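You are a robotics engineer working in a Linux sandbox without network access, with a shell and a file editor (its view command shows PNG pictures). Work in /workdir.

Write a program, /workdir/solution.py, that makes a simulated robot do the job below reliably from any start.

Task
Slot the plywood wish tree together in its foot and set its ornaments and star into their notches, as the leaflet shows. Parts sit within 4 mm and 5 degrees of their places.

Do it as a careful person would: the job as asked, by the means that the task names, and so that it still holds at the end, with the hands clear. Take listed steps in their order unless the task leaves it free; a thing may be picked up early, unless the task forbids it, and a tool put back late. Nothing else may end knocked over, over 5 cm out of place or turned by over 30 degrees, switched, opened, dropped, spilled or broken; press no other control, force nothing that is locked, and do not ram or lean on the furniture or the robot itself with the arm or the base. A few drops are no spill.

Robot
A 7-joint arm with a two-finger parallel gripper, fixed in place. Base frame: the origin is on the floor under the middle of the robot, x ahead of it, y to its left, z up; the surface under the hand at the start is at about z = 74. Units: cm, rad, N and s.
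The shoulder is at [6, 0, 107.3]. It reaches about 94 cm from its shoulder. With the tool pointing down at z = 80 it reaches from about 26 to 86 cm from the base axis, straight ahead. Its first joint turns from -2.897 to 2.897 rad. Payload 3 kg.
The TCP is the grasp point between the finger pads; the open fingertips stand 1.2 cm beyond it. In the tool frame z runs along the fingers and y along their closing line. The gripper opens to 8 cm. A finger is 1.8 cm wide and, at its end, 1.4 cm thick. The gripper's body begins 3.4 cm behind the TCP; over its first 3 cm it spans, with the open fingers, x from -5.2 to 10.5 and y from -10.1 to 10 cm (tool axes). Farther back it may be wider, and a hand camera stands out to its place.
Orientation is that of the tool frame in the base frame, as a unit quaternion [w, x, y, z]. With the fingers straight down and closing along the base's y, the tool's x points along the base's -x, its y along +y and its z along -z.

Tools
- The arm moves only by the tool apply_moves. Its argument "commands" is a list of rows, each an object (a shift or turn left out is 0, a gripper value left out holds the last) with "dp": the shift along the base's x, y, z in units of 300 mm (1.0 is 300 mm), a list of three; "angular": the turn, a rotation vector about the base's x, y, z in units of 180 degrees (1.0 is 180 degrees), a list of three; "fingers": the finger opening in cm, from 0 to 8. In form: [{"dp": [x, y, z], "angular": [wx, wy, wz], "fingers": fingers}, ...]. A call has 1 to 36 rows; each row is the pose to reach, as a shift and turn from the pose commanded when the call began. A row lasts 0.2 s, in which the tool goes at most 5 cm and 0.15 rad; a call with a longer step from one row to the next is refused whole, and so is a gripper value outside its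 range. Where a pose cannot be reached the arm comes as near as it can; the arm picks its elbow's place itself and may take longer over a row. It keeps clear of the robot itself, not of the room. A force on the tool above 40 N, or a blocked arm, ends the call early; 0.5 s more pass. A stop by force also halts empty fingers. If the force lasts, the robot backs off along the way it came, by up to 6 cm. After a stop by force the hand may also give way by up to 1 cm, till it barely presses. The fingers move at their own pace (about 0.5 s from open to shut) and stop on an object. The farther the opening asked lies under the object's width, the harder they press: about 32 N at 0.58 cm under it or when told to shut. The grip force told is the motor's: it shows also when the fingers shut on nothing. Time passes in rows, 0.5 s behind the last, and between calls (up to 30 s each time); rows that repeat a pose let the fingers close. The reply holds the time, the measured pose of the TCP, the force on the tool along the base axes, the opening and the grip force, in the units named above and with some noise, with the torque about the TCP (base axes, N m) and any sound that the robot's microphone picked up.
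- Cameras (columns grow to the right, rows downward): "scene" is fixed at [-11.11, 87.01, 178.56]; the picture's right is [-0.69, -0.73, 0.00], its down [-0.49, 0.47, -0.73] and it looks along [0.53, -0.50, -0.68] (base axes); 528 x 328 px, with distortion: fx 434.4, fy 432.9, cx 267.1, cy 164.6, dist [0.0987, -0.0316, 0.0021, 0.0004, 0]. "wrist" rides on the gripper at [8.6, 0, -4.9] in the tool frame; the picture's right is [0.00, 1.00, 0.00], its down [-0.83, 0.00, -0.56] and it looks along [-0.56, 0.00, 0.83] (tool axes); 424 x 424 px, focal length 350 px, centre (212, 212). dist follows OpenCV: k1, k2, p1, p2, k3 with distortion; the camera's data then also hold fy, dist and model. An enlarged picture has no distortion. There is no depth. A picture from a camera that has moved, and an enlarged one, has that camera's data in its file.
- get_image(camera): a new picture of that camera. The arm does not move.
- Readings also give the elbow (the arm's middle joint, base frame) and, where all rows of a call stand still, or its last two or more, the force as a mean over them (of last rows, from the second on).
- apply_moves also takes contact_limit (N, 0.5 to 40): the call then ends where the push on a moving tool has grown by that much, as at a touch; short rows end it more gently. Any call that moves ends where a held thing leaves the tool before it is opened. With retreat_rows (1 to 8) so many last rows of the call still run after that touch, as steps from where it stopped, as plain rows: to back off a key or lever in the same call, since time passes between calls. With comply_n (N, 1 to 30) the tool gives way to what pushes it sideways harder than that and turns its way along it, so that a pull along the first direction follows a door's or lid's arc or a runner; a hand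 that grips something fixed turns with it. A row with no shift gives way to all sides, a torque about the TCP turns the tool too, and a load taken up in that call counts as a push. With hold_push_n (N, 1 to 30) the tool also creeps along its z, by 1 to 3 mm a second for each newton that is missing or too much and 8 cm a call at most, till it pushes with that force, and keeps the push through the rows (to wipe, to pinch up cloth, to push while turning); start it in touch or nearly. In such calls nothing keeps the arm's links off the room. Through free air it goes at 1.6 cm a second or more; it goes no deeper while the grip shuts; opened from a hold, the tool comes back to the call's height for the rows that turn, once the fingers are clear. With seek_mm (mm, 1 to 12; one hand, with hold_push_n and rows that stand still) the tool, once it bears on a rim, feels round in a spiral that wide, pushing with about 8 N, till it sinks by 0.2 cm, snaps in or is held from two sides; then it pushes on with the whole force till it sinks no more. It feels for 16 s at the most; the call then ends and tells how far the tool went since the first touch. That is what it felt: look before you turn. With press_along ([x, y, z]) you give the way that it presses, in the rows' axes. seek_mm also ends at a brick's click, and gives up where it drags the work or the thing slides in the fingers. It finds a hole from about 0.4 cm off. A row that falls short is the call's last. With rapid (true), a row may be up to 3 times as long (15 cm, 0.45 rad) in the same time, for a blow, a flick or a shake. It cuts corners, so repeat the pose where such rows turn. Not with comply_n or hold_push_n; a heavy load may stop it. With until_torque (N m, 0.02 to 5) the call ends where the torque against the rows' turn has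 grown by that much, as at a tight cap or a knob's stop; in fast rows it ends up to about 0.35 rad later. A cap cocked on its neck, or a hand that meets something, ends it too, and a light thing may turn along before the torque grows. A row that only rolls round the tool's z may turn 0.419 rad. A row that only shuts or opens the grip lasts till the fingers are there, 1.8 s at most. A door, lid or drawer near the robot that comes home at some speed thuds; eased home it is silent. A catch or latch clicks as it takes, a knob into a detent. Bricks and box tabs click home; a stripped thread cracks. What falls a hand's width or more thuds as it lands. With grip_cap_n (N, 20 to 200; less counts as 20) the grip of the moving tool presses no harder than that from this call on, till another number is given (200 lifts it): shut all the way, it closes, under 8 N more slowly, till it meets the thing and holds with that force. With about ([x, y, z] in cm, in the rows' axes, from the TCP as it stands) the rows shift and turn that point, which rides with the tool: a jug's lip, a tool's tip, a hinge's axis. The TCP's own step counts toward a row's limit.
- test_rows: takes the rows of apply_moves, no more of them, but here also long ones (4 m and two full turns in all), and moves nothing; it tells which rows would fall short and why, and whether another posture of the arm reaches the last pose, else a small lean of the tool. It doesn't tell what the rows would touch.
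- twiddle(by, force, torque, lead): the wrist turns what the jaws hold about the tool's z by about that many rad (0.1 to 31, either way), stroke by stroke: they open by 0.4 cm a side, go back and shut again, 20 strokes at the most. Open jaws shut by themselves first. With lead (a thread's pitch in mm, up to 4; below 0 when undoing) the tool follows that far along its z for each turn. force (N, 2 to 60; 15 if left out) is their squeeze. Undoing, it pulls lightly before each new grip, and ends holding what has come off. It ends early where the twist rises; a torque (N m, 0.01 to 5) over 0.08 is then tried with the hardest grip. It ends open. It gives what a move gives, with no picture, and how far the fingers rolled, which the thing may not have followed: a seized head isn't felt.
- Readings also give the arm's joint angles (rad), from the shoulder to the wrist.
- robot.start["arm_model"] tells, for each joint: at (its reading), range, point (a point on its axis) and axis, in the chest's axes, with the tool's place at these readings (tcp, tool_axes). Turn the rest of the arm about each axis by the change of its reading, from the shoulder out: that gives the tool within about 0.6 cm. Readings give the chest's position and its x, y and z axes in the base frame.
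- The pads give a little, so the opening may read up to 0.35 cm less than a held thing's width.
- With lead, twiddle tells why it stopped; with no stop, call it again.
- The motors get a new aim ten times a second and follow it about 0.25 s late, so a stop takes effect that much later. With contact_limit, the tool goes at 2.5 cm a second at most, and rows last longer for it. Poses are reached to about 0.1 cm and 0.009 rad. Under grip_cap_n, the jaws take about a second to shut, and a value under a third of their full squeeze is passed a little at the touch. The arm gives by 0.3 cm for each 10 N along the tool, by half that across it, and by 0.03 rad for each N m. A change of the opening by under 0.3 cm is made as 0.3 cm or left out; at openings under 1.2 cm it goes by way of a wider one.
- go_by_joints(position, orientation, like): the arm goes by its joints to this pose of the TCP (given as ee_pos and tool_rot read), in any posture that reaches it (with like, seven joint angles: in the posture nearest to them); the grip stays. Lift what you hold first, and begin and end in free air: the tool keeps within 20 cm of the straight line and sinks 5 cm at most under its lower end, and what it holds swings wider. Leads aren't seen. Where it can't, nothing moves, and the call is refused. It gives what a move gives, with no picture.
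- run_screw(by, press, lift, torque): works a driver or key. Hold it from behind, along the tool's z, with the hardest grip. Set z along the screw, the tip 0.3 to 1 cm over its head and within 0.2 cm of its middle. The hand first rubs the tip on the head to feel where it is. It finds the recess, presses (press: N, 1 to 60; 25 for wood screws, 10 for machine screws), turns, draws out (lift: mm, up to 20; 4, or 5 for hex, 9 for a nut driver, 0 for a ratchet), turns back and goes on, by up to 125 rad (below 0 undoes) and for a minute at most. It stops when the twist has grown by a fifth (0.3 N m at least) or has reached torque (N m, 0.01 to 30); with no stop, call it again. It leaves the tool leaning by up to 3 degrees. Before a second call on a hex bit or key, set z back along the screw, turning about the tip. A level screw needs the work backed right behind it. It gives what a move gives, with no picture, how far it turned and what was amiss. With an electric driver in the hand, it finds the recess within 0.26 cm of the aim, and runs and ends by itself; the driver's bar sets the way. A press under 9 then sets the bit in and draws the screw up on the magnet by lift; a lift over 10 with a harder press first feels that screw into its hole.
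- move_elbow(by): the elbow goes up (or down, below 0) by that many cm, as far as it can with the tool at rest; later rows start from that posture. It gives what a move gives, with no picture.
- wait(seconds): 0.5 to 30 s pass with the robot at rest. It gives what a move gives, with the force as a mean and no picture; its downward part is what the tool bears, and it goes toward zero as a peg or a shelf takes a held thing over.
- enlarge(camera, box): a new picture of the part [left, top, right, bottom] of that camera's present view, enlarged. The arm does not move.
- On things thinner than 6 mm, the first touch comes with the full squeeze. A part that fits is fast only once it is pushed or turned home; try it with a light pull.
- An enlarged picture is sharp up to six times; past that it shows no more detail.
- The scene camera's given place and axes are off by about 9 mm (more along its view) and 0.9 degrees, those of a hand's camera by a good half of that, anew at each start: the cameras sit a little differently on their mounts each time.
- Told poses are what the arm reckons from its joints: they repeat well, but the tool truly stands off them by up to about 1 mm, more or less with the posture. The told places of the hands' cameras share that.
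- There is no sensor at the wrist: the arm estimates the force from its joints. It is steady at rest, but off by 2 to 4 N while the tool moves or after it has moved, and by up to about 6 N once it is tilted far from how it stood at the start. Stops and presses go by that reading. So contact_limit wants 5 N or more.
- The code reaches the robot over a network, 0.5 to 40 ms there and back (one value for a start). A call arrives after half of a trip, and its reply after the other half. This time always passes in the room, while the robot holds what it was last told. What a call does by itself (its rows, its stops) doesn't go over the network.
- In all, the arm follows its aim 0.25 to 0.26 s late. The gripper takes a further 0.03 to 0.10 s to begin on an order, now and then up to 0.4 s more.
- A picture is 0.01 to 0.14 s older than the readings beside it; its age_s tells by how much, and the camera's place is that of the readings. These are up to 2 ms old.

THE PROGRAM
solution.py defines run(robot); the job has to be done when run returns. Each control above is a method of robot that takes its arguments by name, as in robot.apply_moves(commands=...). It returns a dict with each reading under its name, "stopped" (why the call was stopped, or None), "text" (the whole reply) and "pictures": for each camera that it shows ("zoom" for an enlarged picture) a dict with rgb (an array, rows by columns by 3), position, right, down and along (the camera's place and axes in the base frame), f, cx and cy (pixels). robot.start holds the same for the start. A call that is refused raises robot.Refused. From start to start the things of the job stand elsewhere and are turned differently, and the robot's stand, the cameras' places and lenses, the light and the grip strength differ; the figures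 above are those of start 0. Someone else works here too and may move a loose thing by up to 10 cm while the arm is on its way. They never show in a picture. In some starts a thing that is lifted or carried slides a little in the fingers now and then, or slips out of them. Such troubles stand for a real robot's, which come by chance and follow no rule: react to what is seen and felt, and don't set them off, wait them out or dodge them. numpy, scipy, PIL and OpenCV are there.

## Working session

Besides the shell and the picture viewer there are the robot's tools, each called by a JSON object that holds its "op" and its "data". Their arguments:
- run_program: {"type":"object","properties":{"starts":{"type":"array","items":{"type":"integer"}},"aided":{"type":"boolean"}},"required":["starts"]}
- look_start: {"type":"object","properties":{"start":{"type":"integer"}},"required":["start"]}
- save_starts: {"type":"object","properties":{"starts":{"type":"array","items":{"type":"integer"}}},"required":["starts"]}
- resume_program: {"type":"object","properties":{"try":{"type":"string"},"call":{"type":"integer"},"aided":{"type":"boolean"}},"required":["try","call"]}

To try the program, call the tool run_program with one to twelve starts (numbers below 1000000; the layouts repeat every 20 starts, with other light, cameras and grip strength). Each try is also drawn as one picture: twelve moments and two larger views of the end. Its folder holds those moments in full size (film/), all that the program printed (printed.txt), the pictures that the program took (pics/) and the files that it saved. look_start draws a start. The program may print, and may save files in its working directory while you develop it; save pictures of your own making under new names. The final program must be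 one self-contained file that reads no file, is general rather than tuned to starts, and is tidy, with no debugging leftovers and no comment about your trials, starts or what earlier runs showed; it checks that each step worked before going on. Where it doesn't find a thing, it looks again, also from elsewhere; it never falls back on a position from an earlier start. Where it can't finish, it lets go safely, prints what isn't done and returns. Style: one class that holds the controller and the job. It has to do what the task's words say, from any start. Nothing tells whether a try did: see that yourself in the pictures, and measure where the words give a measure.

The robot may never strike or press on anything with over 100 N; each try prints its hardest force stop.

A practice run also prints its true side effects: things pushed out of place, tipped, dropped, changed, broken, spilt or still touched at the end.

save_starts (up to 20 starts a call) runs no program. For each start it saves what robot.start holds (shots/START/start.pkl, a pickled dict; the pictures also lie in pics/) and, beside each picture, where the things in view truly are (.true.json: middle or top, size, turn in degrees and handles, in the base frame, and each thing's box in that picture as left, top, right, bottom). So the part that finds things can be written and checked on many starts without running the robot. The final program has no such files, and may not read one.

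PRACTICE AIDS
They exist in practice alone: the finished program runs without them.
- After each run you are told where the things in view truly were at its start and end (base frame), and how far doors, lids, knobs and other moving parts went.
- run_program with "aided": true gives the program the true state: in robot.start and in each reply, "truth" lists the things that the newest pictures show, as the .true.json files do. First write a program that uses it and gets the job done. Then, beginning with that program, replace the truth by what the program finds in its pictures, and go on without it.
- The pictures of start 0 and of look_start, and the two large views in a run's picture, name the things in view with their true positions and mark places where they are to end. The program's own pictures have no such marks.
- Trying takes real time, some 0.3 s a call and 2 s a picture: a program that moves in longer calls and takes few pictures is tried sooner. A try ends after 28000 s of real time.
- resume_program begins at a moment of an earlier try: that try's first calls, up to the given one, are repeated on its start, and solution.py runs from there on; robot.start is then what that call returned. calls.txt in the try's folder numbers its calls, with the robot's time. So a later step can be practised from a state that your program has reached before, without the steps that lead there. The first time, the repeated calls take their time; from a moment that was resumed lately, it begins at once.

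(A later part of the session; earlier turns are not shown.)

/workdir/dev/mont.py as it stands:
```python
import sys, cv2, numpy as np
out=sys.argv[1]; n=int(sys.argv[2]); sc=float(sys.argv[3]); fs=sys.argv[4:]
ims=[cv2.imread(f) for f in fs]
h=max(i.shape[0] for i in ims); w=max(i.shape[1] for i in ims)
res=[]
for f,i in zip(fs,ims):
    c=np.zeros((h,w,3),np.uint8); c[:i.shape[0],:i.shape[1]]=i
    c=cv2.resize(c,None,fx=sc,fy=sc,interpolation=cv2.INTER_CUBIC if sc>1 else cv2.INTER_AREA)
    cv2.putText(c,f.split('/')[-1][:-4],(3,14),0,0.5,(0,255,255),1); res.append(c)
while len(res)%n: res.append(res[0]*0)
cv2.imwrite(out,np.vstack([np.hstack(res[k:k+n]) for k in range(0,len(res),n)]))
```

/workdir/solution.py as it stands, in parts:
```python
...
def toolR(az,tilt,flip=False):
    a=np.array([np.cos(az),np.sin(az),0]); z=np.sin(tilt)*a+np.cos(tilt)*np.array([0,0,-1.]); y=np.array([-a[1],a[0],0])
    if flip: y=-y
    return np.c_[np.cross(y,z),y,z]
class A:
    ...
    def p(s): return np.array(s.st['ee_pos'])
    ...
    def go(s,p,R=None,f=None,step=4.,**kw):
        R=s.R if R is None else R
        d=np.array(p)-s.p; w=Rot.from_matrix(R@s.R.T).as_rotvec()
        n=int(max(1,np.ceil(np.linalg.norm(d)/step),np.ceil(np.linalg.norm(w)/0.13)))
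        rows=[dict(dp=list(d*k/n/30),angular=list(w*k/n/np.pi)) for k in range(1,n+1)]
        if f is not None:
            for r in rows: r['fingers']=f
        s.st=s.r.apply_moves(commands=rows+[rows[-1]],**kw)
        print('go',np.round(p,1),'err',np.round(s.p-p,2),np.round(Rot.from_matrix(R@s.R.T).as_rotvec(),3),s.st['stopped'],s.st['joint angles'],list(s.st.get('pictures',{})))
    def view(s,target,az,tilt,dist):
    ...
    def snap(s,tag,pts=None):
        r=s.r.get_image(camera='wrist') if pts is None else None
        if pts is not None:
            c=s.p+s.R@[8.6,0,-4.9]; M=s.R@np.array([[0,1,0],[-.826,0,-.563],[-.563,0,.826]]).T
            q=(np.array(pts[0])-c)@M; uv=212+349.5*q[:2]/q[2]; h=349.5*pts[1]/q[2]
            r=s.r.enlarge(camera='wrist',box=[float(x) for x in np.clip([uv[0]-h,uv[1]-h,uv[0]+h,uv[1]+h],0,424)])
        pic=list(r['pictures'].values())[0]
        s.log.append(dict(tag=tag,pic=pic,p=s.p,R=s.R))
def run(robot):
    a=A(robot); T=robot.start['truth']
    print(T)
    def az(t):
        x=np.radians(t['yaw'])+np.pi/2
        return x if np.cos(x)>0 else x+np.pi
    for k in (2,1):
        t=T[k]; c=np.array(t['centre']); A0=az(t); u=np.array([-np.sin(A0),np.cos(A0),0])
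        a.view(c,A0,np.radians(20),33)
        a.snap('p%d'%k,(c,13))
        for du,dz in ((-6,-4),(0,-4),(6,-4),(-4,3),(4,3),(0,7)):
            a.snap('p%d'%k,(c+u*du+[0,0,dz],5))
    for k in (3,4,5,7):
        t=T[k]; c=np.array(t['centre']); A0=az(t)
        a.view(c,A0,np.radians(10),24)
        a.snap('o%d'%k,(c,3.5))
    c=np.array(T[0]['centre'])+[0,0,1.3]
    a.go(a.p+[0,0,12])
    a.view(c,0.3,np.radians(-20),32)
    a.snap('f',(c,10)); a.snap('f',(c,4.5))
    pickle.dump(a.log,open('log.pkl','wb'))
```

View /workdir/dev/m.png

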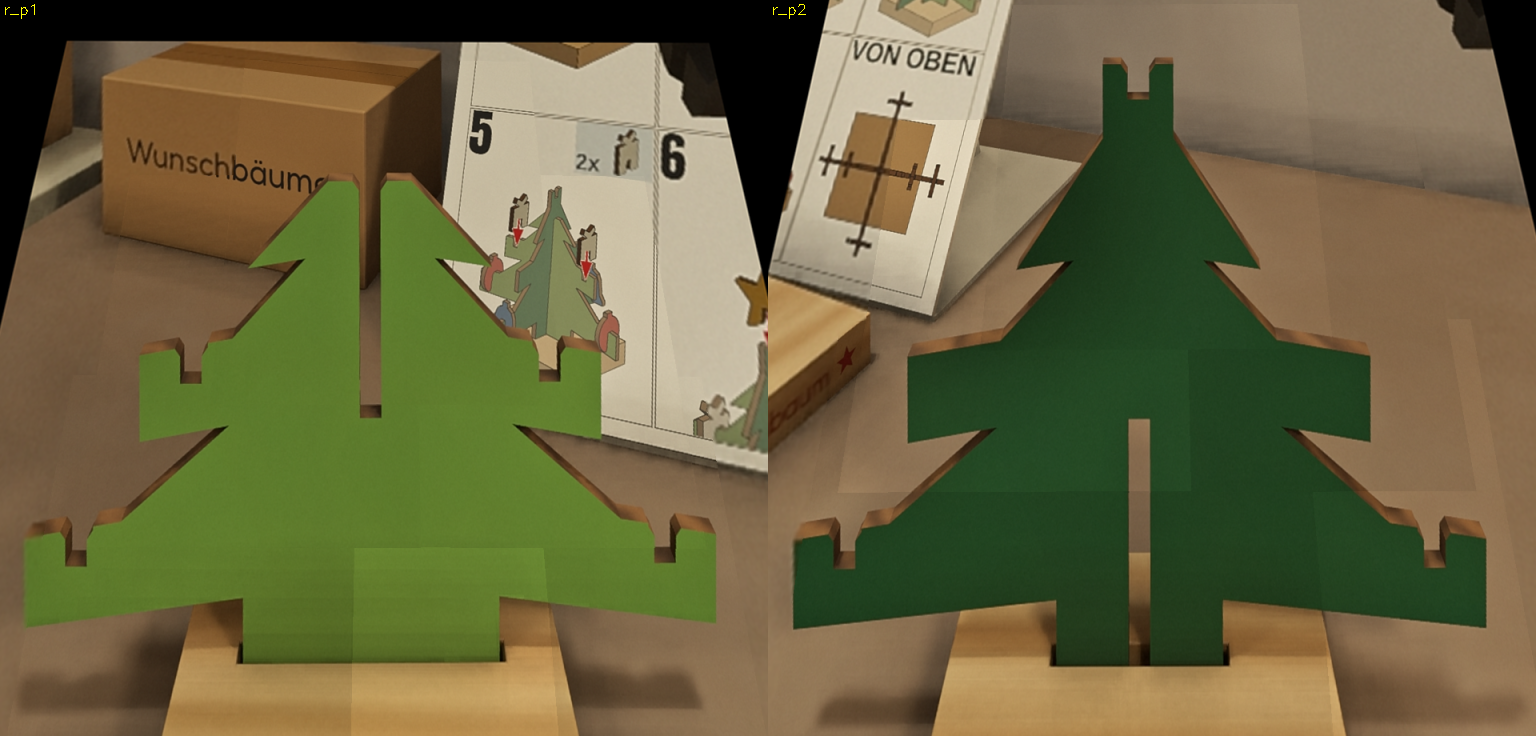

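View /workdir/dev/m2.png

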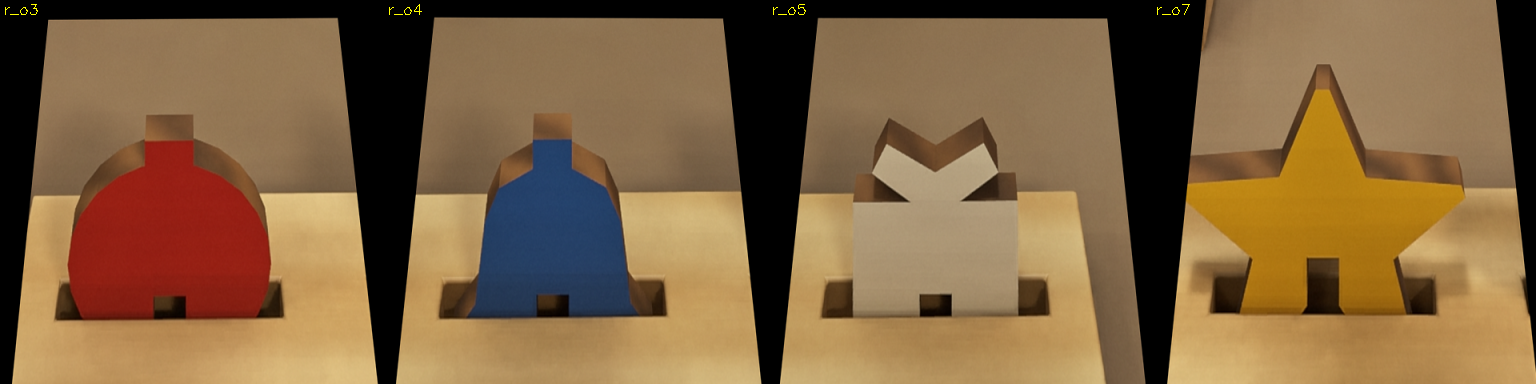

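```bash
cd /workdir; cp solution.py dev/explore1.py; python3 - <<'EOF'
s=open('dev/explore1.py').read()
s=s[:s.index('def run(robot)')]
open('dev/base.py','w').write(s)
s+='''
def run(robot):
    a=A(robot); sc=robot.start['pictures']['scene']; C=sc['position']
    P=np.array([45,20,100.])
    v=(P-C)/np.linalg.norm(P-C); z=np.array([0,0,-1.]); z=z-v*(v@z); z/=np.linalg.norm(z)
    def shot(tag,h,off):
        q=a.p+a.R@off-C; d=q@sc['along']; u=sc['cx']+sc['f']*(q@sc['right'])/d; w=sc['cy']+sc['f']*(q@sc['down'])/d; k=sc['f']*h/d
        r=robot.enlarge(camera='scene',box=[float(x) for x in (max(0,u-1.6*k),max(0,w-k),u+1.6*k,w+k)])
        a.log.append(dict(tag=tag,pic=r['pictures']['zoom'],p=a.p,R=a.R,w=a.st['width']))
    for tag,R in (('y',np.c_[np.cross(v,z),v,z]),('x',np.c_[-v,np.cross(z,-v),z]),('-y',np.c_[np.cross(-v,z),-v,z])):
        a.go(P,R,f=4.5); a.go(P,R)
        shot(tag,14,[0,0,-10]); shot(tag,6,[0,0,-3])
    r=robot.get_image(camera='wrist')
    pickle.dump(a.log,open('log.pkl','wb'))
'''
open('solution.py','w').write(s)
EOF
```

```text
(no output)
```

{"op": "run_program", "data": {"starts": [11], "aided": true}}

```text
start 11: the program ran to its end; ended at 15 s after 13 calls; force stops 0; side effects: none; picture: runs/006_start11/film.png
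truly, at the start (base frame, cm): tree foot middle [50.6, 44.8, 75.3], turned 168.0 degrees; light green tree panel middle [62.0, 64.7, 83.1], turned -88.0 degrees; dark green tree panel middle [78.4, 19.0, 84.9], turned -87.0 degrees; ball ornament middle [51.8, 70.5, 76.9], turned -118.0 degrees; bell ornament middle [48.6, 64.7, 76.9], turned -118.0 degrees; parcel ornament middle [45.5, 58.9, 76.9], turned -118.0 degrees; parcel ornament middle [63.6, 31.0, 76.9], turned -117.0 degrees; star ornament middle [60.7, 25.1, 77.4], turned -117.0 degrees; ball ornament middle [57.7, 19.2, 76.9], turned -117.0 degrees; bell ornament middle [54.7, 13.3, 76.9], turned -117.0 degrees; ornament holder middle [59.2, 22.2, 74.8], turned -117.0 degrees
truly, at the end (base frame, cm): tree foot middle [50.6, 44.8, 75.3], turned 168.0 degrees; light green tree panel middle [62.0, 64.7, 83.1], turned -88.0 degrees; dark green tree panel middle [78.4, 19.0, 84.9], turned -87.0 degrees; ball ornament middle [51.8, 70.5, 76.9], turned -118.0 degrees; bell ornament middle [48.6, 64.7, 76.9], turned -118.0 degrees; parcel ornament middle [45.5, 58.9, 76.9], turned -118.0 degrees; parcel ornament middle [63.6, 31.0, 76.9], turned -117.0 degrees; star ornament middle [60.7, 25.1, 77.4], turned -117.0 degrees; ball ornament middle [57.7, 19.2, 76.9], turned -117.0 degrees; bell ornament middle [54.7, 13.3, 76.9], turned -117.0 degrees; ornament holder middle [59.2, 22.2, 74.8], turned -117.0 degrees; panel holder middle [78.4, 19.0, 75.2], turned -87.0 degrees
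go [ 45.  20. 100.] err [ 0.04 -0.03 -0.01] [-0.    -0.001 -0.002] None [-1.33, -1.03, 1.323, 2.346, 1.293, 1.885, 2.072] []
go [ 45.  20. 100.] err [-0.05  0.04  0.02] [-0.    -0.001 -0.002] None [-1.325, -1.03, 1.323, 2.347, 1.293, 1.883, 2.072] []
go [ 45.  20. 100.] err [0.03 0.02 0.03] [-0.002 -0.005  0.003] None [-1.279, -0.864, 1.333, 2.354, 1.213, 1.745, 0.546] []
go [ 45.  20. 100.] err [ 0.   -0.05 -0.07] [-0.003  0.007  0.004] None [-1.271, -0.867, 1.328, 2.363, 1.218, 1.737, 0.539] []
go [ 45.  20. 100.] err [0.01 0.01 0.02] [ 0.005  0.005 -0.003] None [-1.185, -0.651, 1.316, 2.374, 1.093, 1.555, -0.962] []
go [ 45.  20. 100.] err [0.03 0.01 0.02] [-0.    -0.001 -0.001] None [-1.192, -0.644, 1.321, 2.372, 1.091, 1.559, -0.962] []
```

```bash
cd /workdir; cat > dev/hand.py <<'EOF'
import pickle, numpy as np, cv2
L=pickle.load(open('runs/006_start11/log.pkl','rb'))
out=[]
for i,e in enumerate(L[:4]):
    pic=e['pic']; R=e['R']; u=R[:,0] if 'y' in e['tag'] else R[:,1]; v=-R[:,2]
    ur,vr,s=((-14,14),(-3,25),26) if i%2==0 else ((-7,7),(-3,11),52)
    U,V=np.meshgrid(np.arange(ur[0],ur[1],1/s),np.arange(vr[1],vr[0],-1/s))
    P=e['p']+U[...,None]*u+V[...,None]*v-pic['position']
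    z=P@pic['along']; x=pic['cx']+pic['f']*(P@pic['right'])/z; y=pic['cy']+pic['f']*(P@pic['down'])/z
    im=cv2.remap(pic['rgb'],x.astype('f4'),y.astype('f4'),cv2.INTER_CUBIC)[...,::-1].copy()
    st=2 if i%2==0 else 1
    for a in range(ur[0],ur[1],st):
        for b in range(vr[0]+(i+1)%2,vr[1],st):
            cv2.circle(im,(int((a-ur[0])*s),int((vr[1]-b)*s)),2,(0,0,255) if a==0 or b==0 else (0,255,0),-1)
    out.append(im[:728,:728]); print(e['w'],np.linalg.norm(e['p']-pic['position']))
cv2.imwrite('dev/m.png',np.vstack([np.hstack(out[:2]),np.hstack(out[2:])]))
EOF
python3 dev/hand.py
```

```text
4.5 92.69864022735177
4.5 92.69864022735177
4.5 92.83428030636095
4.5 92.83428030636095
```

View /workdir/dev/m.png

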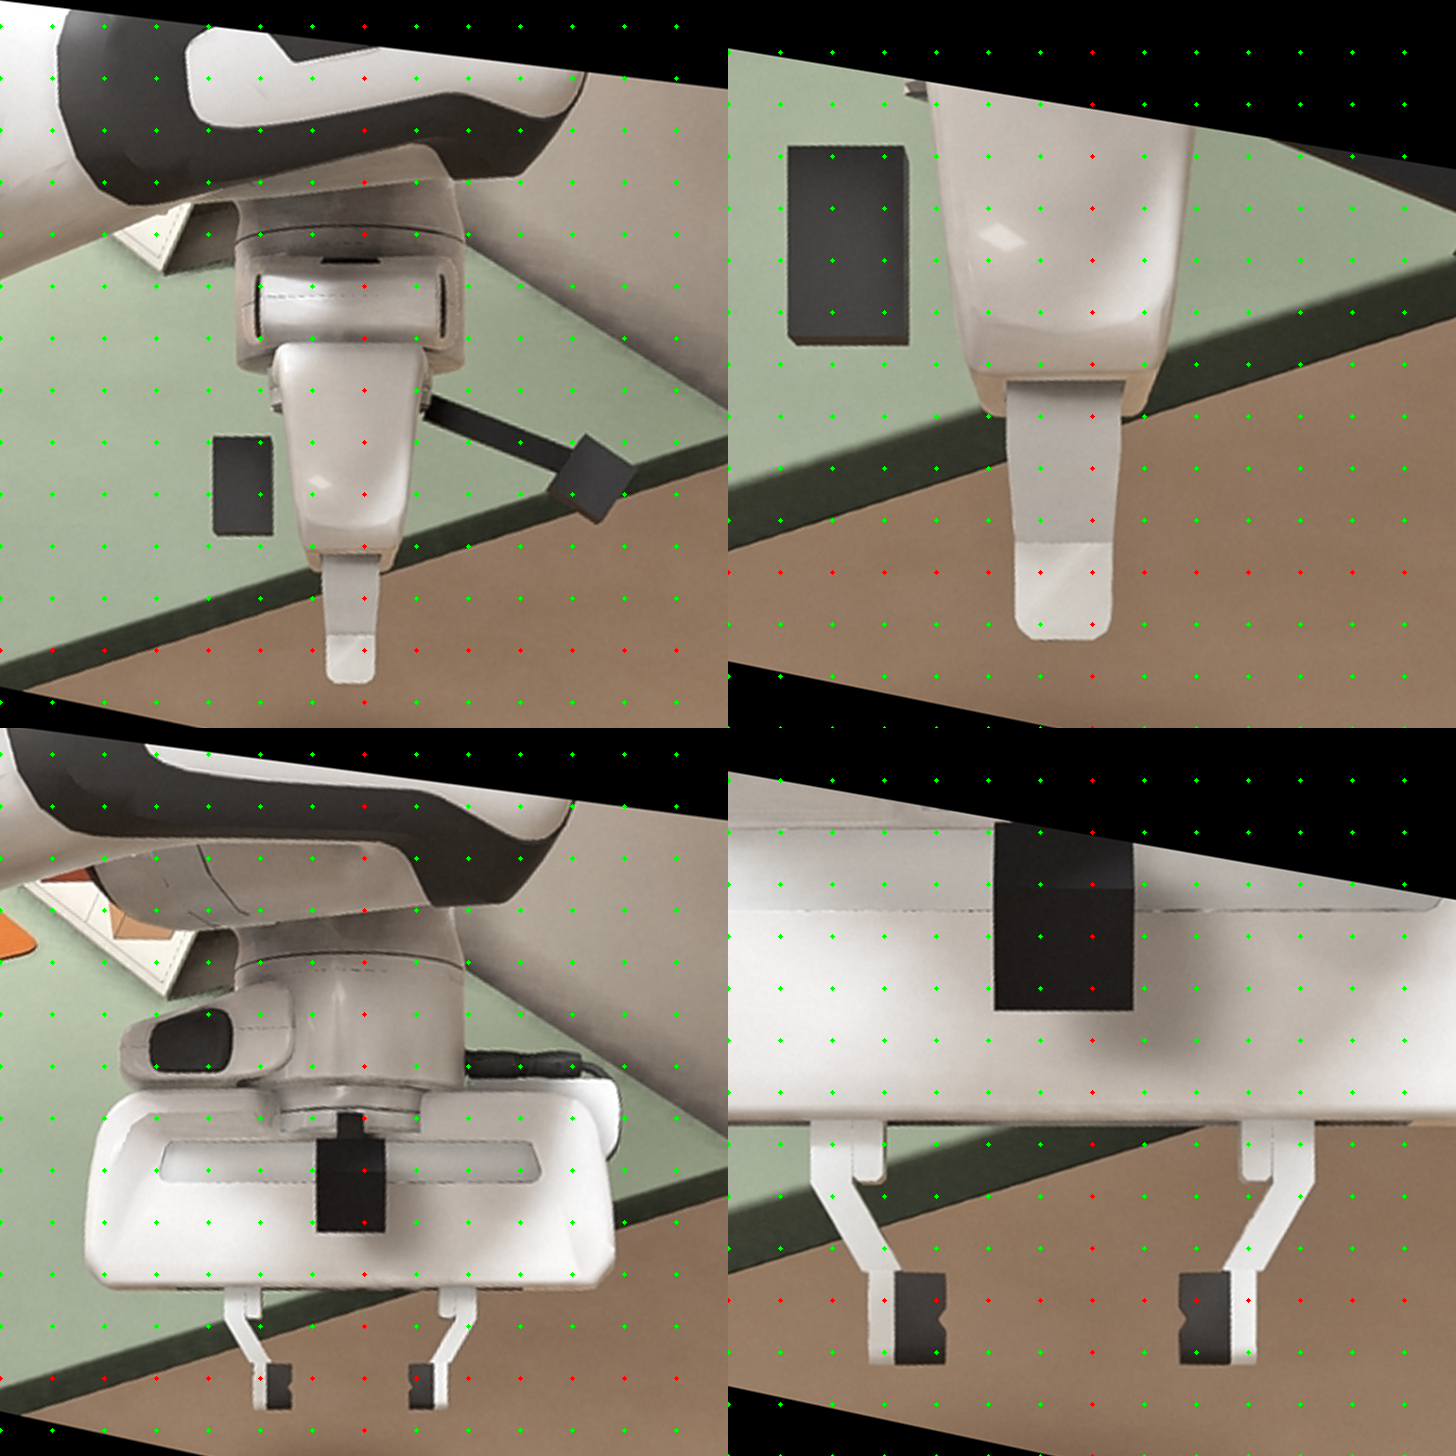

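```bash
cd /workdir; cat > dev/reach.py <<'EOF'
import json, numpy as np
S=np.array([6,0,107.3])
def need(p,z):
    w=p-20.7*z-S; zc=w@z; pe=np.sqrt(w@w-zc*zc); return np.hypot(pe-8.8,zc)
for i in range(20):
    d=json.load(open(f'shots/{i}/pics/000_scene.true.json'))['things']
    out=[]
    for k,h,als in ((1,88.75,(0,15,30,45,60)),(2,94.3,(0,15)),(3,77.2,(15,35)),(4,77.2,(15,35)),(5,77.6,(35,))):
        t=d[k]; c=np.r_[t['centre'][:2],h]; a=np.radians(t['yaw']); n=np.array([-np.sin(a),np.cos(a),0]); n*=np.sign(n@(c-S))
        out.append(t['name'][:5]+' '+' '.join('%.1f'%need(c,n*np.sin(np.radians(al))-np.array([0,0,np.cos(np.radians(al))])) for al in als))
    print('%2d'%i,' | '.join(out))
EOF
python3 dev/reach.py; python3 -c "
import pickle,numpy as np
for i in (0,4,9):
    m=pickle.load(open(f'/workdir/shots/{i}/start.pkl','rb'))['arm_model']; p=np.array(m['point']); print(np.linalg.norm(p[3]-p[1]),np.linalg.norm(p[4]-p[3]),m['at'],m['range'])
"
```

```text
 0 light 67.5 62.8 59.1 56.8 56.0 | dark  50.1 45.2 | ball  40.6 38.0 | bell  39.7 37.2 | parce 36.9
 1 light 75.3 73.0 71.3 70.2 69.7 | dark  52.2 46.9 | ball  66.8 64.3 | bell  61.8 59.2 | parce 54.2
 2 light 64.9 60.1 56.4 54.2 53.5 | dark  55.0 50.6 | ball  48.0 45.1 | bell  44.9 42.1 | parce 39.6
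 3 light 61.9 57.5 54.0 51.8 50.9 | dark  53.4 48.1 | ball  59.8 59.4 | bell  53.5 53.0 | parce 46.6
 4 light 79.3 75.4 72.4 70.2 69.1 | dark  60.0 54.7 | ball  56.0 53.0 | bell  52.3 49.3 | parce 46.1
 5 light 68.9 65.2 62.2 60.2 59.2 | dark  58.0 52.9 | ball  47.2 44.9 | bell  42.5 40.2 | parce 35.8
 6 light 69.1 66.3 64.1 62.7 61.9 | dark  49.9 44.5 | ball  61.3 59.2 | bell  55.8 53.7 | parce 48.2
 7 light 77.5 72.8 69.2 66.8 65.9 | dark  56.3 51.0 | ball  65.1 62.5 | bell  60.3 57.5 | parce 52.9
 8 light 75.5 70.4 66.5 64.2 63.9 | dark  59.2 53.8 | ball  64.8 61.8 | bell  60.8 57.7 | parce 53.8
 9 light 78.4 74.5 71.4 69.2 68.1 | dark  67.7 62.6 | ball  62.8 60.0 | bell  58.4 55.5 | parce 51.1
10 light 77.0 72.2 68.4 66.1 65.3 | dark  63.7 59.9 | ball  54.1 50.9 | bell  52.2 49.0 | parce 47.7
11 light 76.8 73.3 70.6 68.7 67.6 | dark  66.5 61.3 | ball  75.7 76.1 | bell  69.1 69.6 | parce 63.1
12 light 78.7 73.6 69.7 67.4 67.0 | dark  60.2 55.2 | ball  55.0 51.7 | bell  52.9 49.7 | parce 48.1
13 light 71.4 68.1 65.5 63.7 62.7 | dark  53.1 47.9 | ball  61.7 59.8 | bell  56.1 54.1 | parce 48.5
14 light 77.3 74.3 71.8 70.2 69.3 | dark  52.3 46.9 | ball  69.1 66.2 | bell  64.6 61.6 | parce 57.2
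15 light 79.5 74.5 70.6 68.3 67.7 | dark  58.7 54.2 | ball  54.6 51.3 | bell  53.5 50.3 | parce 49.7
16 light 63.0 61.1 59.8 59.0 58.9 | dark  67.5 62.3 | ball  40.1 38.2 | bell  35.2 33.3 | parce 28.7
17 light 69.1 67.7 66.7 66.2 66.3 | dark  54.4 49.1 | ball  52.1 49.8 | bell  47.3 44.8 | parce 40.3
18 light 70.1 65.0 61.2 58.9 58.6 | dark  64.3 59.3 | ball  54.0 53.3 | bell  47.9 47.2 | parce 40.9
19 light 76.4 72.1 68.8 66.5 65.4 | dark  52.0 46.6 | ball  74.1 71.4 | bell  69.0 66.2 | parce 61.2
32.65782754562832 39.27529121470648 [-0.24365, -0.49288, -0.02059, 2.62742, -0.01134, 1.00636, -0.25587] [[-2.86234, 2.86234], [-1.72788, 1.72788], [-2.86234, 2.86234], [0.10472, 3.03687], [-2.86234, 2.86234], [-0.57596, 3.12414], [-3.64774, 2.07694]]
32.65996478871341 39.276010489865186 [1.41756, -0.02688, 0.02112, 2.0286, 0.00122, 1.139, 1.43885] [[-2.86234, 2.86234], [-1.72788, 1.72788], [-2.86234, 2.86234], [0.10472, 3.03687], [-2.86234, 2.86234], [-0.57596, 3.12414], [-3.64774, 2.07694]]
32.65906306065745 39.269174934037 [0.86446, -0.46408, 0.78121, 2.326, 0.3475, 1.17932, 1.45142] [[-2.86234, 2.86234], [-1.72788, 1.72788], [-2.86234, 2.86234], [0.10472, 3.03687], [-2.86234, 2.86234], [-0.57596, 3.12414], [-3.64774, 2.07694]]
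```

```bash
cd /workdir; python3 - <<'EOF'
s=open('dev/base.py').read()
s=s.replace("s.st['joint angles'],list(s.st.get('pictures',{})))","s.st['ft_force'],s.st['width'],s.st['grasp_force'],s.st['text'].split('chest axes')[1].split(']]')[1])")
s+='''
def Rz(a): return Rot.from_rotvec([0,0,a]).as_matrix()
def truth(a):
    r=a.r.get_image(camera='scene'); 
    for t in r['truth']: print('   ',t['name'],t['centre'],t['yaw'],t['tilt'],t['foot_top_z'])
    return r['truth']
def faceaz(t):
    x=np.radians(t['yaw'])+np.pi/2
    return np.arctan2(np.sin(x),np.cos(x)) if np.cos(x)>0 else np.arctan2(-np.sin(x),-np.cos(x))
def pick(a,t,h,al,w,lift,back=4):
    R=toolR(faceaz(t),np.radians(al)); c=np.r_[t['centre'][:2],t['foot_top_z'][0]+h]-0.33*R[:,2]
    a.go(np.r_[a.p[:2],max(a.p[2],104)]); a.go(np.r_[(c-back*R[:,2])[:2],104],R,f=w); a.go(c-back*R[:,2],R); a.go(c,R,step=1)
    a.go(c,R,f=0); a.go(c,R)
    a.go(c+[0,0,2],R,step=0.5); a.go(c+[0,0,lift],R)
def down(a,d,n,lim=None):
    for i in range(n):
        kw={} if lim is None else dict(contact_limit=lim)
        a.st=a.r.apply_moves(commands=[dict(dp=[0,0,-d/30*k/3]) for k in (1,2,3,3,3)],**kw)
        print('  down',a.st['ee_pos'],a.st['ft_force'],a.st['stopped'],a.st['text'].split('chest axes')[1].split(']]')[1])
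        if a.st['stopped'] or a.st['ft_force'][2]>18: break
'''
open('dev/base.py','w').write(s)
s+='''
def run(robot):
    a=A(robot); T=robot.start['truth']
    F=np.r_[T[0]['centre'][:2],76.6]; fy=np.radians(T[0]['yaw'])
    pick(a,T[1],13.95,15,8,12)
    a.snap('lighthand'); truth(a)
    R=toolR(fy+np.pi/2,np.radians(15)); c=F+[0,0,13.95]-0.33*R[:,2]
    a.go(c+[0,0,10],R); a.go(c+[0,0,0.6],R); a.snap('lightover'); truth(a)
    down(a,0.3,14); truth(a)
    a.go(a.p,f=8); a.go(a.p-5*a.R[:,2]); truth(a)
    pick(a,T[2],19.2,0,4,22)
    a.snap('darkhand')
    R=toolR(fy,0); c=F+[0,0,19.2]-0.33*R[:,2]
    a.go(c+[0,0,18],R); a.go(c+[0,0,15.5],R); a.snap('darkover'); truth(a)
    down(a,0.4,6); down(a,2,6); down(a,0.3,18); truth(a)
    a.go(a.p,f=4); a.go(a.p-5*a.R[:,2]); truth(a)
    pickle.dump(a.log,open('log.pkl','wb'))
'''
open('solution.py','w').write(s)
EOF
```

```text
(no output)
```

{"op": "run_program", "data": {"starts": [0], "aided": true}}

```text
start 0: the program ran to its end; ended at 97 s after 74 calls; force stops 0; side effects: none; picture: runs/007_start0/film.png
truly, at the start (base frame, cm): tree foot middle [67.9, 20.8, 75.3], turned -4.0 degrees; light green tree panel middle [62.6, 51.1, 83.1], turned -70.0 degrees; dark green tree panel middle [64.0, -5.6, 84.9], turned -69.0 degrees; ball ornament middle [39.8, 40.1, 76.9], turned -52.0 degrees; bell ornament middle [43.9, 34.9, 76.9], turned -52.0 degrees; parcel ornament middle [48.0, 29.7, 76.9], turned -52.0 degrees; parcel ornament middle [52.8, 17.6, 76.9], turned -95.0 degrees; star ornament middle [52.2, 11.0, 77.4], turned -95.0 degrees; ball ornament middle [51.6, 4.5, 76.9], turned -95.0 degrees; bell ornament middle [50.9, -2.1, 76.9], turned -95.0 degrees; ornament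 holder middle [51.9, 7.7, 74.8], turned -95.0 degrees; panel holder middle [64.0, -5.6, 75.2], turned -69.0 degrees
truly, at the end (base frame, cm): tree foot middle [67.9, 20.8, 75.3], turned -4.0 degrees; light green tree panel middle [62.7, 51.1, 83.1], turned -69.0 degrees; dark green tree panel middle [67.9, 20.7, 85.1], turned -94.0 degrees; ball ornament middle [39.8, 40.1, 76.9], turned -52.0 degrees; bell ornament middle [43.9, 34.9, 76.9], turned -52.0 degrees; parcel ornament middle [48.0, 29.7, 76.9], turned -52.0 degrees; parcel ornament middle [52.8, 17.6, 76.9], turned -95.0 degrees; star ornament middle [52.2, 11.0, 77.4], turned -95.0 degrees; ball ornament middle [51.6, 4.5, 76.9], turned -95.0 degrees; bell ornament middle [50.9, -2.1, 76.9], turned -95.0 degrees; leaflet middle [87.3, 33.3, 87.3], turned -89.0 degrees; ornament holder middle [51.9, 7.7, 74.8], turned -95.0 degrees; panel holder middle [64.0, -5.6, 75.2], turned -69.0 degrees; ornament holder middle [43.9, 34.9, 74.8], turned -52.0 degrees; panel holder middle [62.7, 51.1, 75.2], turned -69.0 degrees
96.35] [0.3, -2.1, 0.8] None 
  down [67.94, 20.73, 96.08] [-1.1, -1.7, 1.7] None 
  down [67.89, 20.75, 95.83] [-1.0, 0.4, 1.4] None 
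  down [67.87, 20.78, 95.5] [-1.7, -0.5, 0.8] None 
  down [67.88, 20.82, 95.14] [-2.4, -0.1, 0.5] None 
  down [67.89, 20.79, 94.9] [-1.9, 1.7, 2.6] None 
  down [67.86, 20.73, 94.54] [-1.9, 1.1, 0.4] None 
  down [67.91, 20.76, 94.52] [-2.6, 0.6, 5.3] None 
  down [67.96, 20.74, 94.52] [-2.2, -0.9, 9.9] None 
  down [67.99, 20.71, 94.52] [-2.0, -0.5, 15.1] None 
  down [68.05, 20.7, 94.46] [-2.3, -0.6, 20.6] None 
    tree foot [67.9, 20.8, 75.3] -4.0 0 [74.0, 76.6]
    light green tree panel [62.7, 51.1, 83.1] -69.0 0 [74.8, 91.4]
    dark green tree panel [67.9, 20.7, 85.1] -94.0 0 [75.0, 95.3]
    ball ornament [39.8, 40.1, 76.9] -52.0 0 [74.7, 79.2]
    bell ornament [43.9, 34.9, 76.9] -52.0 0 [74.7, 79.2]
    parcel ornament [48.0, 29.7, 76.9] -52.0 0 [74.7, 79.1]
    parcel ornament [52.8, 17.6, 76.9] -95.0 0 [74.7, 79.1]
    star ornament [52.2, 11.0, 77.4] -95.0 0 [74.7, 80.2]
    ball ornament [51.6, 4.5, 76.9] -95.0 0 [74.7, 79.2]
    bell ornament [50.9, -2.1, 76.9] -95.0 0 [74.7, 79.2]
    leaflet [87.3, 33.3, 87.3] -89.0 0 [74.0, 100.5]
    ornament holder [51.9, 7.7, 74.8] -95.0 0 [74.0, 75.6]
    panel holder [64.0, -5.6, 75.2] -69.0 0 [74.0, 76.4]
    ornament holder [43.9, 34.9, 74.8] -52.0 0 [74.0, 75.6]
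    panel holder [62.7, 51.1, 75.2] -69.0 0 [74.0, 76.4]
go [68.  20.7 94.5] err [0.   0.   0.01] [ 0.002 -0.002  0.   ] None [-0.9, 0.1, 1.1] 3.97 0.1 
go [68.  20.7 99.5] err [-0.2   0.03 -1.1 ] [0. 0. 0.] None [-1.0, 0.8, 0.6] 3.97 0.1 
    tree foot [67.9, 20.8, 75.3] -4.0 0 [74.0, 76.6]
    light green tree panel [62.7, 51.1, 83.1] -69.0 0 [74.8, 91.4]
    dark green tree panel [67.9, 20.7, 85.1] -94.0 0 [75.0, 95.3]
    ball ornament [39.8, 40.1, 76.9] -52.0 0 [74.7, 79.2]
    bell ornament [43.9, 34.9, 76.9] -52.0 0 [74.7, 79.2]
    parcel ornament [48.0, 29.7, 76.9] -52.0 0 [74.7, 79.1]
    parcel ornament [52.8, 17.6, 76.9] -95.0 0 [74.7, 79.1]
    star ornament [52.2, 11.0, 77.4] -95.0 0 [74.7, 80.2]
    ball ornament [51.6, 4.5, 76.9] -95.0 0 [74.7, 79.2]
    bell ornament [50.9, -2.1, 76.9] -95.0 0 [74.7, 79.2]
    leaflet [87.3, 33.3, 87.3] -89.0 0 [74.0, 100.5]
    ornament holder [51.9, 7.7, 74.8] -95.0 0 [74.0, 75.6]
    panel holder [64.0, -5.6, 75.2] -69.0 0 [74.0, 76.4]
    ornament holder [43.9, 34.9, 74.8] -52.0 0 [74.0, 75.6]
    panel holder [62.7, 51.1, 75.2] -69.0 0 [74.0, 76.4]
```

```bash
cd /workdir; grep -v "ornament\|holder\|leaflet" runs/007_start0/printed.txt | cut -c1-220 | head -90;  python3 dev/mont.py dev/m.png 4 1 runs/007_start0/pics/*wrist.png
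```

```text
go [ 42.7  -9.9 104.8] err [0.   0.   0.01] [0. 0. 0.] None [0.1, 0.1, 0.0] 8.0 0.1 
go [ 61.5  50.7 104. ] err [-0.05  0.   -0.07] [ 0.002 -0.003  0.003] None [-1.8, -0.8, -0.4] 8.0 0.0 
go [61.5 50.7 92.9] err [ 0.03 -0.01  0.05] [-0.004  0.002 -0.006] None [-0.6, 0.2, 0.3] 8.0 0.1 
go [62.5 51.1 89.1] err [-0.02  0.04  0.06] [-0.     0.007  0.002] None [-0.6, 0.0, -1.4] 8.0 0.1 
go [62.5 51.1 89.1] err [ 0.07 -0.01  0.06] [-0.    -0.005  0.002] None [0.4, -0.6, 0.8] 7.48 31.7 
go [62.5 51.1 89.1] err [-0.04 -0.07  0.07] [-0.002 -0.003 -0.004] None [-0.1, -0.7, 1.2] 7.48 32.0 
go [62.5 51.1 91.1] err [ 0.09 -0.01 -0.11] [0.007 0.01  0.005] stopped in row 5: the held thing left the tool; the commanded pose is now the measured one [-1.0, 1.1, 1.5] 0.0 23.9 
stopped in row 5: the held thing left the tool; the commanded pose is now the measured one
go [ 62.5  51.1 101.1] err [ 0.   -0.02  0.  ] [-0.005 -0.006 -0.005] None [-0.9, 1.1, -0.1] 0.0 24.0 
    tree foot [67.9, 20.8, 75.3] -4.0 0 [74.0, 76.6]
    light green tree panel [62.7, 51.1, 83.1] -69.0 0 [74.8, 91.4]
    dark green tree panel [64.0, -5.6, 84.9] -69.0 0 [74.8, 95.1]
    taped stock carton [93.5, 70.0, 79.5] -92.0 0 [74.0, 85.0]
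go [ 67.9  20.7 100.9] err [-0.06 -0.   -0.01] [0.002 0.009 0.004] None [-0.8, -2.0, -1.1] 0.0 23.8 
go [67.9 20.7 91.5] err [ 0.03  0.01 -0.03] [-0.004  0.001 -0.003] None [-2.6, 0.1, 0.3] 0.0 23.9 
    tree foot [67.9, 20.8, 75.3] -4.0 0 [74.0, 76.6]
    light green tree panel [62.7, 51.1, 83.1] -69.0 0 [74.8, 91.4]
    dark green tree panel [64.0, -5.6, 84.9] -69.0 0 [74.8, 95.1]
  down [67.94, 20.69, 91.23] [-2.7, 0.8, 0.3] None 
  down [67.9, 20.74, 90.88] [-2.0, 0.7, -0.1] None 
  down [67.91, 20.72, 90.6] [-2.5, 2.0, -0.7] None 
  down [67.92, 20.69, 90.31] [-0.9, 1.3, 0.1] None 
  down [67.93, 20.7, 90.01] [-1.7, 1.8, -0.5] None 
  down [67.93, 20.7, 89.64] [-1.4, 1.0, -1.5] None 
  down [67.92, 20.66, 89.43] [-1.0, 0.3, -0.2] None 
  down [67.91, 20.72, 89.12] [-2.3, 0.1, -0.6] None 
  down [67.89, 20.73, 88.76] [-1.4, 0.6, 0.2] None 
  down [67.88, 20.72, 88.45] [-0.8, 0.7, 0.1] None 
  down [67.91, 20.72, 88.18] [-0.3, 0.6, 0.9] None 
  down [67.89, 20.7, 87.89] [-1.1, 0.8, 1.1] None 
  down [67.88, 20.68, 87.64] [-0.8, 0.3, 0.8] None 
  down [67.92, 20.69, 87.29] [-0.7, -0.2, -0.2] None 
    tree foot [67.9, 20.8, 75.3] -4.0 0 [74.0, 76.6]
    light green tree panel [62.7, 51.1, 83.1] -69.0 0 [74.8, 91.4]
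    dark green tree panel [64.0, -5.6, 84.9] -69.0 0 [74.8, 95.1]
go [67.9 20.7 87.3] err [0.01 0.   0.01] [0. 0. 0.] None [-0.7, -0.3, -0.2] 7.96 0.1 
go [67.8 19.4 92.1] err [-0.02  0.04 -0.  ] [0. 0. 0.] None [-1.0, -0.7, -0.3] 7.96 0.1 
    tree foot [67.9, 20.8, 75.3] -4.0 0 [74.0, 76.6]
    light green tree panel [62.7, 51.1, 83.1] -69.0 0 [74.8, 91.4]
    dark green tree panel [64.0, -5.6, 84.9] -69.0 0 [74.8, 95.1]
go [ 67.8  19.4 104. ] err [-0.03  0.06  0.  ] [0. 0. 0.] None [-2.0, 0.9, 0.6] 7.96 0.0 
go [ 64.   -5.6 104. ] err [ 0.05 -0.06  0.  ] [-0.006 -0.003  0.   ] None [0.1, 0.7, 1.8] 3.97 0.0 
go [64.  -5.6 98.3] err [-0.03  0.   -0.04] [0.001 0.004 0.007] None [1.1, 0.3, -0.2] 3.97 0.0 
go [64.  -5.6 94.3] err [-0.02  0.02  0.02] [ 0.001 -0.008 -0.002] None [-1.2, -1.5, 2.4] 3.97 0.1 
go [64.  -5.6 94.3] err [ 0.05 -0.05 -0.01] [ 0.002  0.    -0.002] None [-1.0, -1.1, 2.0] 2.16 32.0 
go [64.  -5.6 94.3] err [-0.04  0.02  0.01] [ 0.004  0.003 -0.002] None [-1.2, -1.2, 1.9] 2.16 31.6 
go [64.  -5.6 96.3] err [ 0.02 -0.01  0.01] [-0.005  0.005 -0.002] None [-0.3, -0.1, 0.6] 2.16 31.9 
go [ 64.   -5.6 116.3] err [0.   0.01 0.  ] [ 0.     0.    -0.002] None [0.2, -0.9, 1.4] 2.16 31.7 
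go [ 67.9  20.8 114.1] err [ 0.03  0.08 -0.03] [-0.006 -0.002 -0.002] None [-1.2, -0.5, 1.1] 2.16 32.2 
go [ 67.9  20.8 111.6] err [-0.03 -0.07  0.05] [ 0.002 -0.008  0.006] None [-1.2, 0.2, 0.5] 2.16 32.3 
    tree foot [67.9, 20.8, 75.3] -4.0 0 [74.0, 76.6]
    light green tree panel [62.7, 51.1, 83.1] -69.0 0 [74.8, 91.4]
    dark green tree panel [67.8, 20.7, 102.3] -94.0 1 [92.1, 112.5]
  down [67.87, 20.74, 111.22] [-1.5, 0.4, -0.3] None 
  down [67.9, 20.77, 110.85] [-0.4, 0.2, -0.8] None 
  down [67.88, 20.78, 110.43] [-1.9, 0.5, -1.4] None 
  down [67.9, 20.78, 110.08] [-0.8, 1.0, -0.7] None 
  down [67.84, 20.71, 109.68] [-1.2, -0.8, -2.1] None 
  down [67.83, 20.73, 109.27] [-0.6, 0.1, -1.2] None 
  down [67.84, 20.7, 107.26] [-0.4, 1.6, 1.3] None 
  down [67.87, 20.69, 105.22] [0.4, 0.1, -1.2] None 
  down [67.85, 20.73, 103.28] [-1.1, -0.5, -0.4] None 
  down [67.88, 20.74, 101.25] [-1.0, 0.7, 1.0] None 
  down [67.87, 20.7, 99.28] [-1.0, 0.8, 0.8] None 
  down [67.87, 20.68, 97.25] [-1.1, -1.0, -0.6] None 
  down [67.82, 20.74, 97.01] [-0.4, -0.6, -0.1] None 
  down [67.9, 20.74, 96.67] [0.4, -1.6, 1.1] None 
  down [67.9, 20.74, 96.35] [0.3, -2.1, 0.8] None 
  down [67.94, 20.73, 96.08] [-1.1, -1.7, 1.7] None 
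  down [67.89, 20.75, 95.83] [-1.0, 0.4, 1.4] None 
  down [67.87, 20.78, 95.5] [-1.7, -0.5, 0.8] None 
  down [67.88, 20.82, 95.14] [-2.4, -0.1, 0.5] None 
  down [67.89, 20.79, 94.9] [-1.9, 1.7, 2.6] None 
  down [67.86, 20.73, 94.54] [-1.9, 1.1, 0.4] None 
  down [67.91, 20.76, 94.52] [-2.6, 0.6, 5.3] None 
  down [67.96, 20.74, 94.52] [-2.2, -0.9, 9.9] None 
  down [67.99, 20.71, 94.52] [-2.0, -0.5, 15.1] None 
  down [68.05, 20.7, 94.46] [-2.3, -0.6, 20.6] None 
    tree foot [67.9, 20.8, 75.3] -4.0 0 [74.0, 76.6]
    light green tree panel [62.7, 51.1, 83.1] -69.0 0 [74.8, 91.4]
    dark green tree panel [67.9, 20.7, 85.1] -94.0 0 [75.0, 95.3]
go [68.  20.7 94.5] err [0.   0.   0.01] [ 0.002 -0.002  0.   ] None [-0.9, 0.1, 1.1] 3.97 0.1 
go [68.  20.7 99.5] err [-0.2   0.03 -1.1 ] [0. 0. 0.] None [-1.0, 0.8, 0.6] 3.97 0.1 
    tree foot [67.9, 20.8, 75.3] -4.0 0 [74.0, 76.6]
    light green tree panel [62.7, 51.1, 83.1] -69.0 0 [74.8, 91.4]
    dark green tree panel [67.9, 20.7, 85.1] -94.0 0 [75.0, 95.3]
```

View /workdir/dev/m.png

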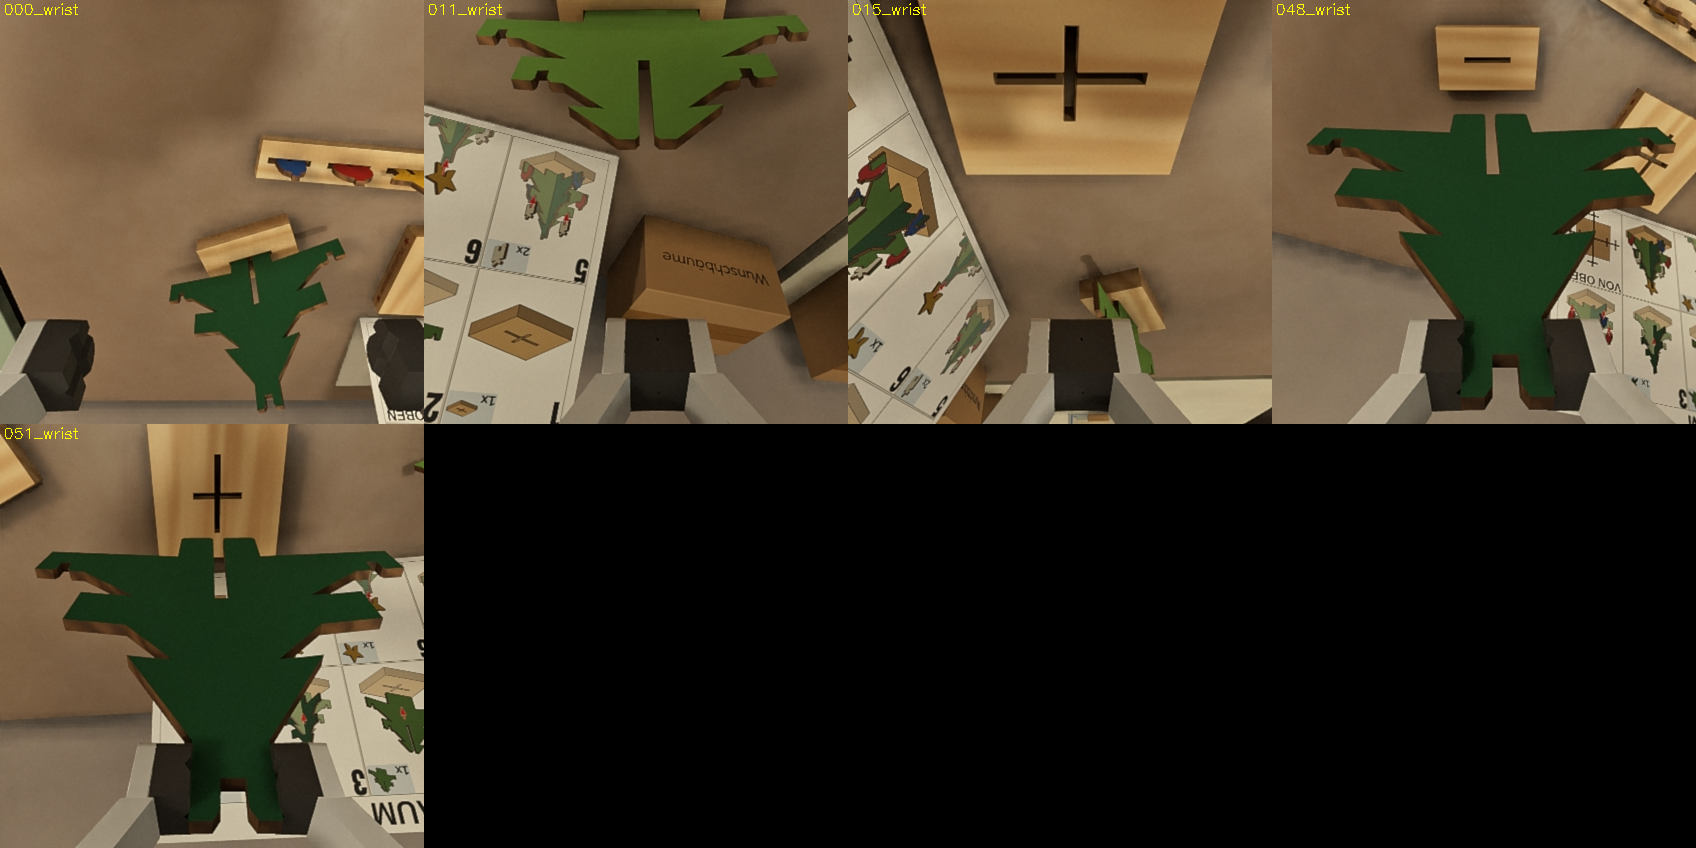

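```bash
cd /workdir; cat > dev/base.py <<'EOF'
import numpy as np, cv2, pickle
from scipy.spatial.transform import Rotation as Rot
def Rq(q): return Rot.from_quat([q[1],q[2],q[3],q[0]]).as_matrix()
def Rz(a): return Rot.from_rotvec([0,0,a]).as_matrix()
def toolR(az,tilt,flip=False):
    a=np.array([np.cos(az),np.sin(az),0]); z=np.sin(tilt)*a+np.cos(tilt)*np.array([0,0,-1.]); y=np.array([-a[1],a[0],0])
    if flip: y=-y
    return np.c_[np.cross(y,z),y,z]
class A:
    def __init__(s,robot): s.r=robot; s.st=robot.start; s.log=[]; s.cp=s.p; s.cR=s.R
    @property
    def p(s): return np.array(s.st['ee_pos'])
    @property
    def R(s): return Rq(s.st['tool_rot'])
    def go(s,p=None,R=None,f=None,step=4.,hold=1,quiet=False,ast=0.13,**kw):
        R=s.cR if R is None else R; p=s.cp if p is None else np.array(p)
        d=p-s.cp; w=Rot.from_matrix(R@s.cR.T).as_rotvec()
        n=int(max(1,np.ceil(np.linalg.norm(d)/step),np.ceil(np.linalg.norm(w)/ast)))
        rows=[dict(dp=list(d*k/n/30),angular=list(w*k/n/np.pi)) for k in range(1,n+1)]
        if f is not None:
            for r in rows: r['fingers']=f
        s.st=s.r.apply_moves(commands=rows+[rows[-1]]*hold,**kw)
        s.cp,s.cR=(s.p,s.R) if s.st['stopped'] else (p,R)
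        if not quiet or s.st['stopped']: print('go',np.round(p,2),'err',np.round(s.p-p,2),np.round(Rot.from_matrix(s.R@R.T).as_rotvec(),3),s.st['ft_force'],s.st['width'],s.st['grasp_force'],s.st['text'].split('chest axes')[1].split(']]')[1].replace('\n',' '))
    def view(s,target,az,tilt,dist):
        R=toolR(az,tilt); cam=np.array(target)-dist*(R@[-0.563,0,0.826]); s.go(cam-R@[8.6,0,-4.9],R)
    def snap(s,tag,box=None):
        r=s.r.get_image(camera='wrist') if box is None else s.r.enlarge(camera='wrist',box=box)
        pic=list(r['pictures'].values())[0]
        s.log.append(dict(tag=tag,pic=pic,p=s.p,R=s.R))
def truth(a,ks=None):
    r=a.r.get_image(camera='scene')
    for k,t in enumerate(r['truth']):
        if ks is None or k in ks: print('   ',t['name'],t['centre'],t['yaw'],t['tilt'],t['foot_top_z'])
    return r['truth']
def faceaz(t):
    x=np.radians(t['yaw'])+np.pi/2
    return np.arctan2(np.sin(x),np.cos(x)) if np.cos(x)>0 else np.arctan2(-np.sin(x),-np.cos(x))
def pick(a,t,h,al,w,lift,back=4,pad=0.33,flip=False,**kw):
    R=toolR(faceaz(t),np.radians(al),flip); c=np.r_[t['centre'][:2],t['foot_top_z'][0]+h]-pad*R[:,2]
    a.go(np.r_[a.cp[:2],max(a.cp[2],104)],quiet=True); a.go(np.r_[(c-back*R[:,2])[:2],104],R,f=w,quiet=True); a.go(c-back*R[:,2],R,quiet=True); a.go(c,R,step=1)
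    a.go(c,R,f=0,hold=3,**kw)
    a.go(c+[0,0,1.2],R,step=0.4); a.go(c+[0,0,lift],R)
def down(a,d,n):
    for i in range(n):
        a.go(a.cp-[0,0,d],step=d/2)
        if a.st['stopped'] or a.st['ft_force'][2]>14: break
EOF
cp dev/base.py solution.py; cat >> solution.py <<'EOF'
def run(robot):
    a=A(robot); T=robot.start['truth']
    for i in range(3): a.go()
    for i in range(4): a.go(a.cp+[0.03,0,0])
    for i in range(2): a.go(R=Rz(0.003)@a.cR)
    for h,al,pad in ((13.95,15,0.33),(13.95,15,0.7),(13.95,30,0),(13.95,45,0.33)):
        print('---',h,al,pad)
        pick(a,T[1],h,al,8,1.4,pad=pad); truth(a,[1]); a.snap('lh')
        a.go(hold=10)
        a.go(a.cp-[0,0,1.4],step=0.4); a.go(f=8); a.go(a.cp-4*a.cR[:,2])
        T=truth(a,[1])
EOF
```

```text
(no output)
```

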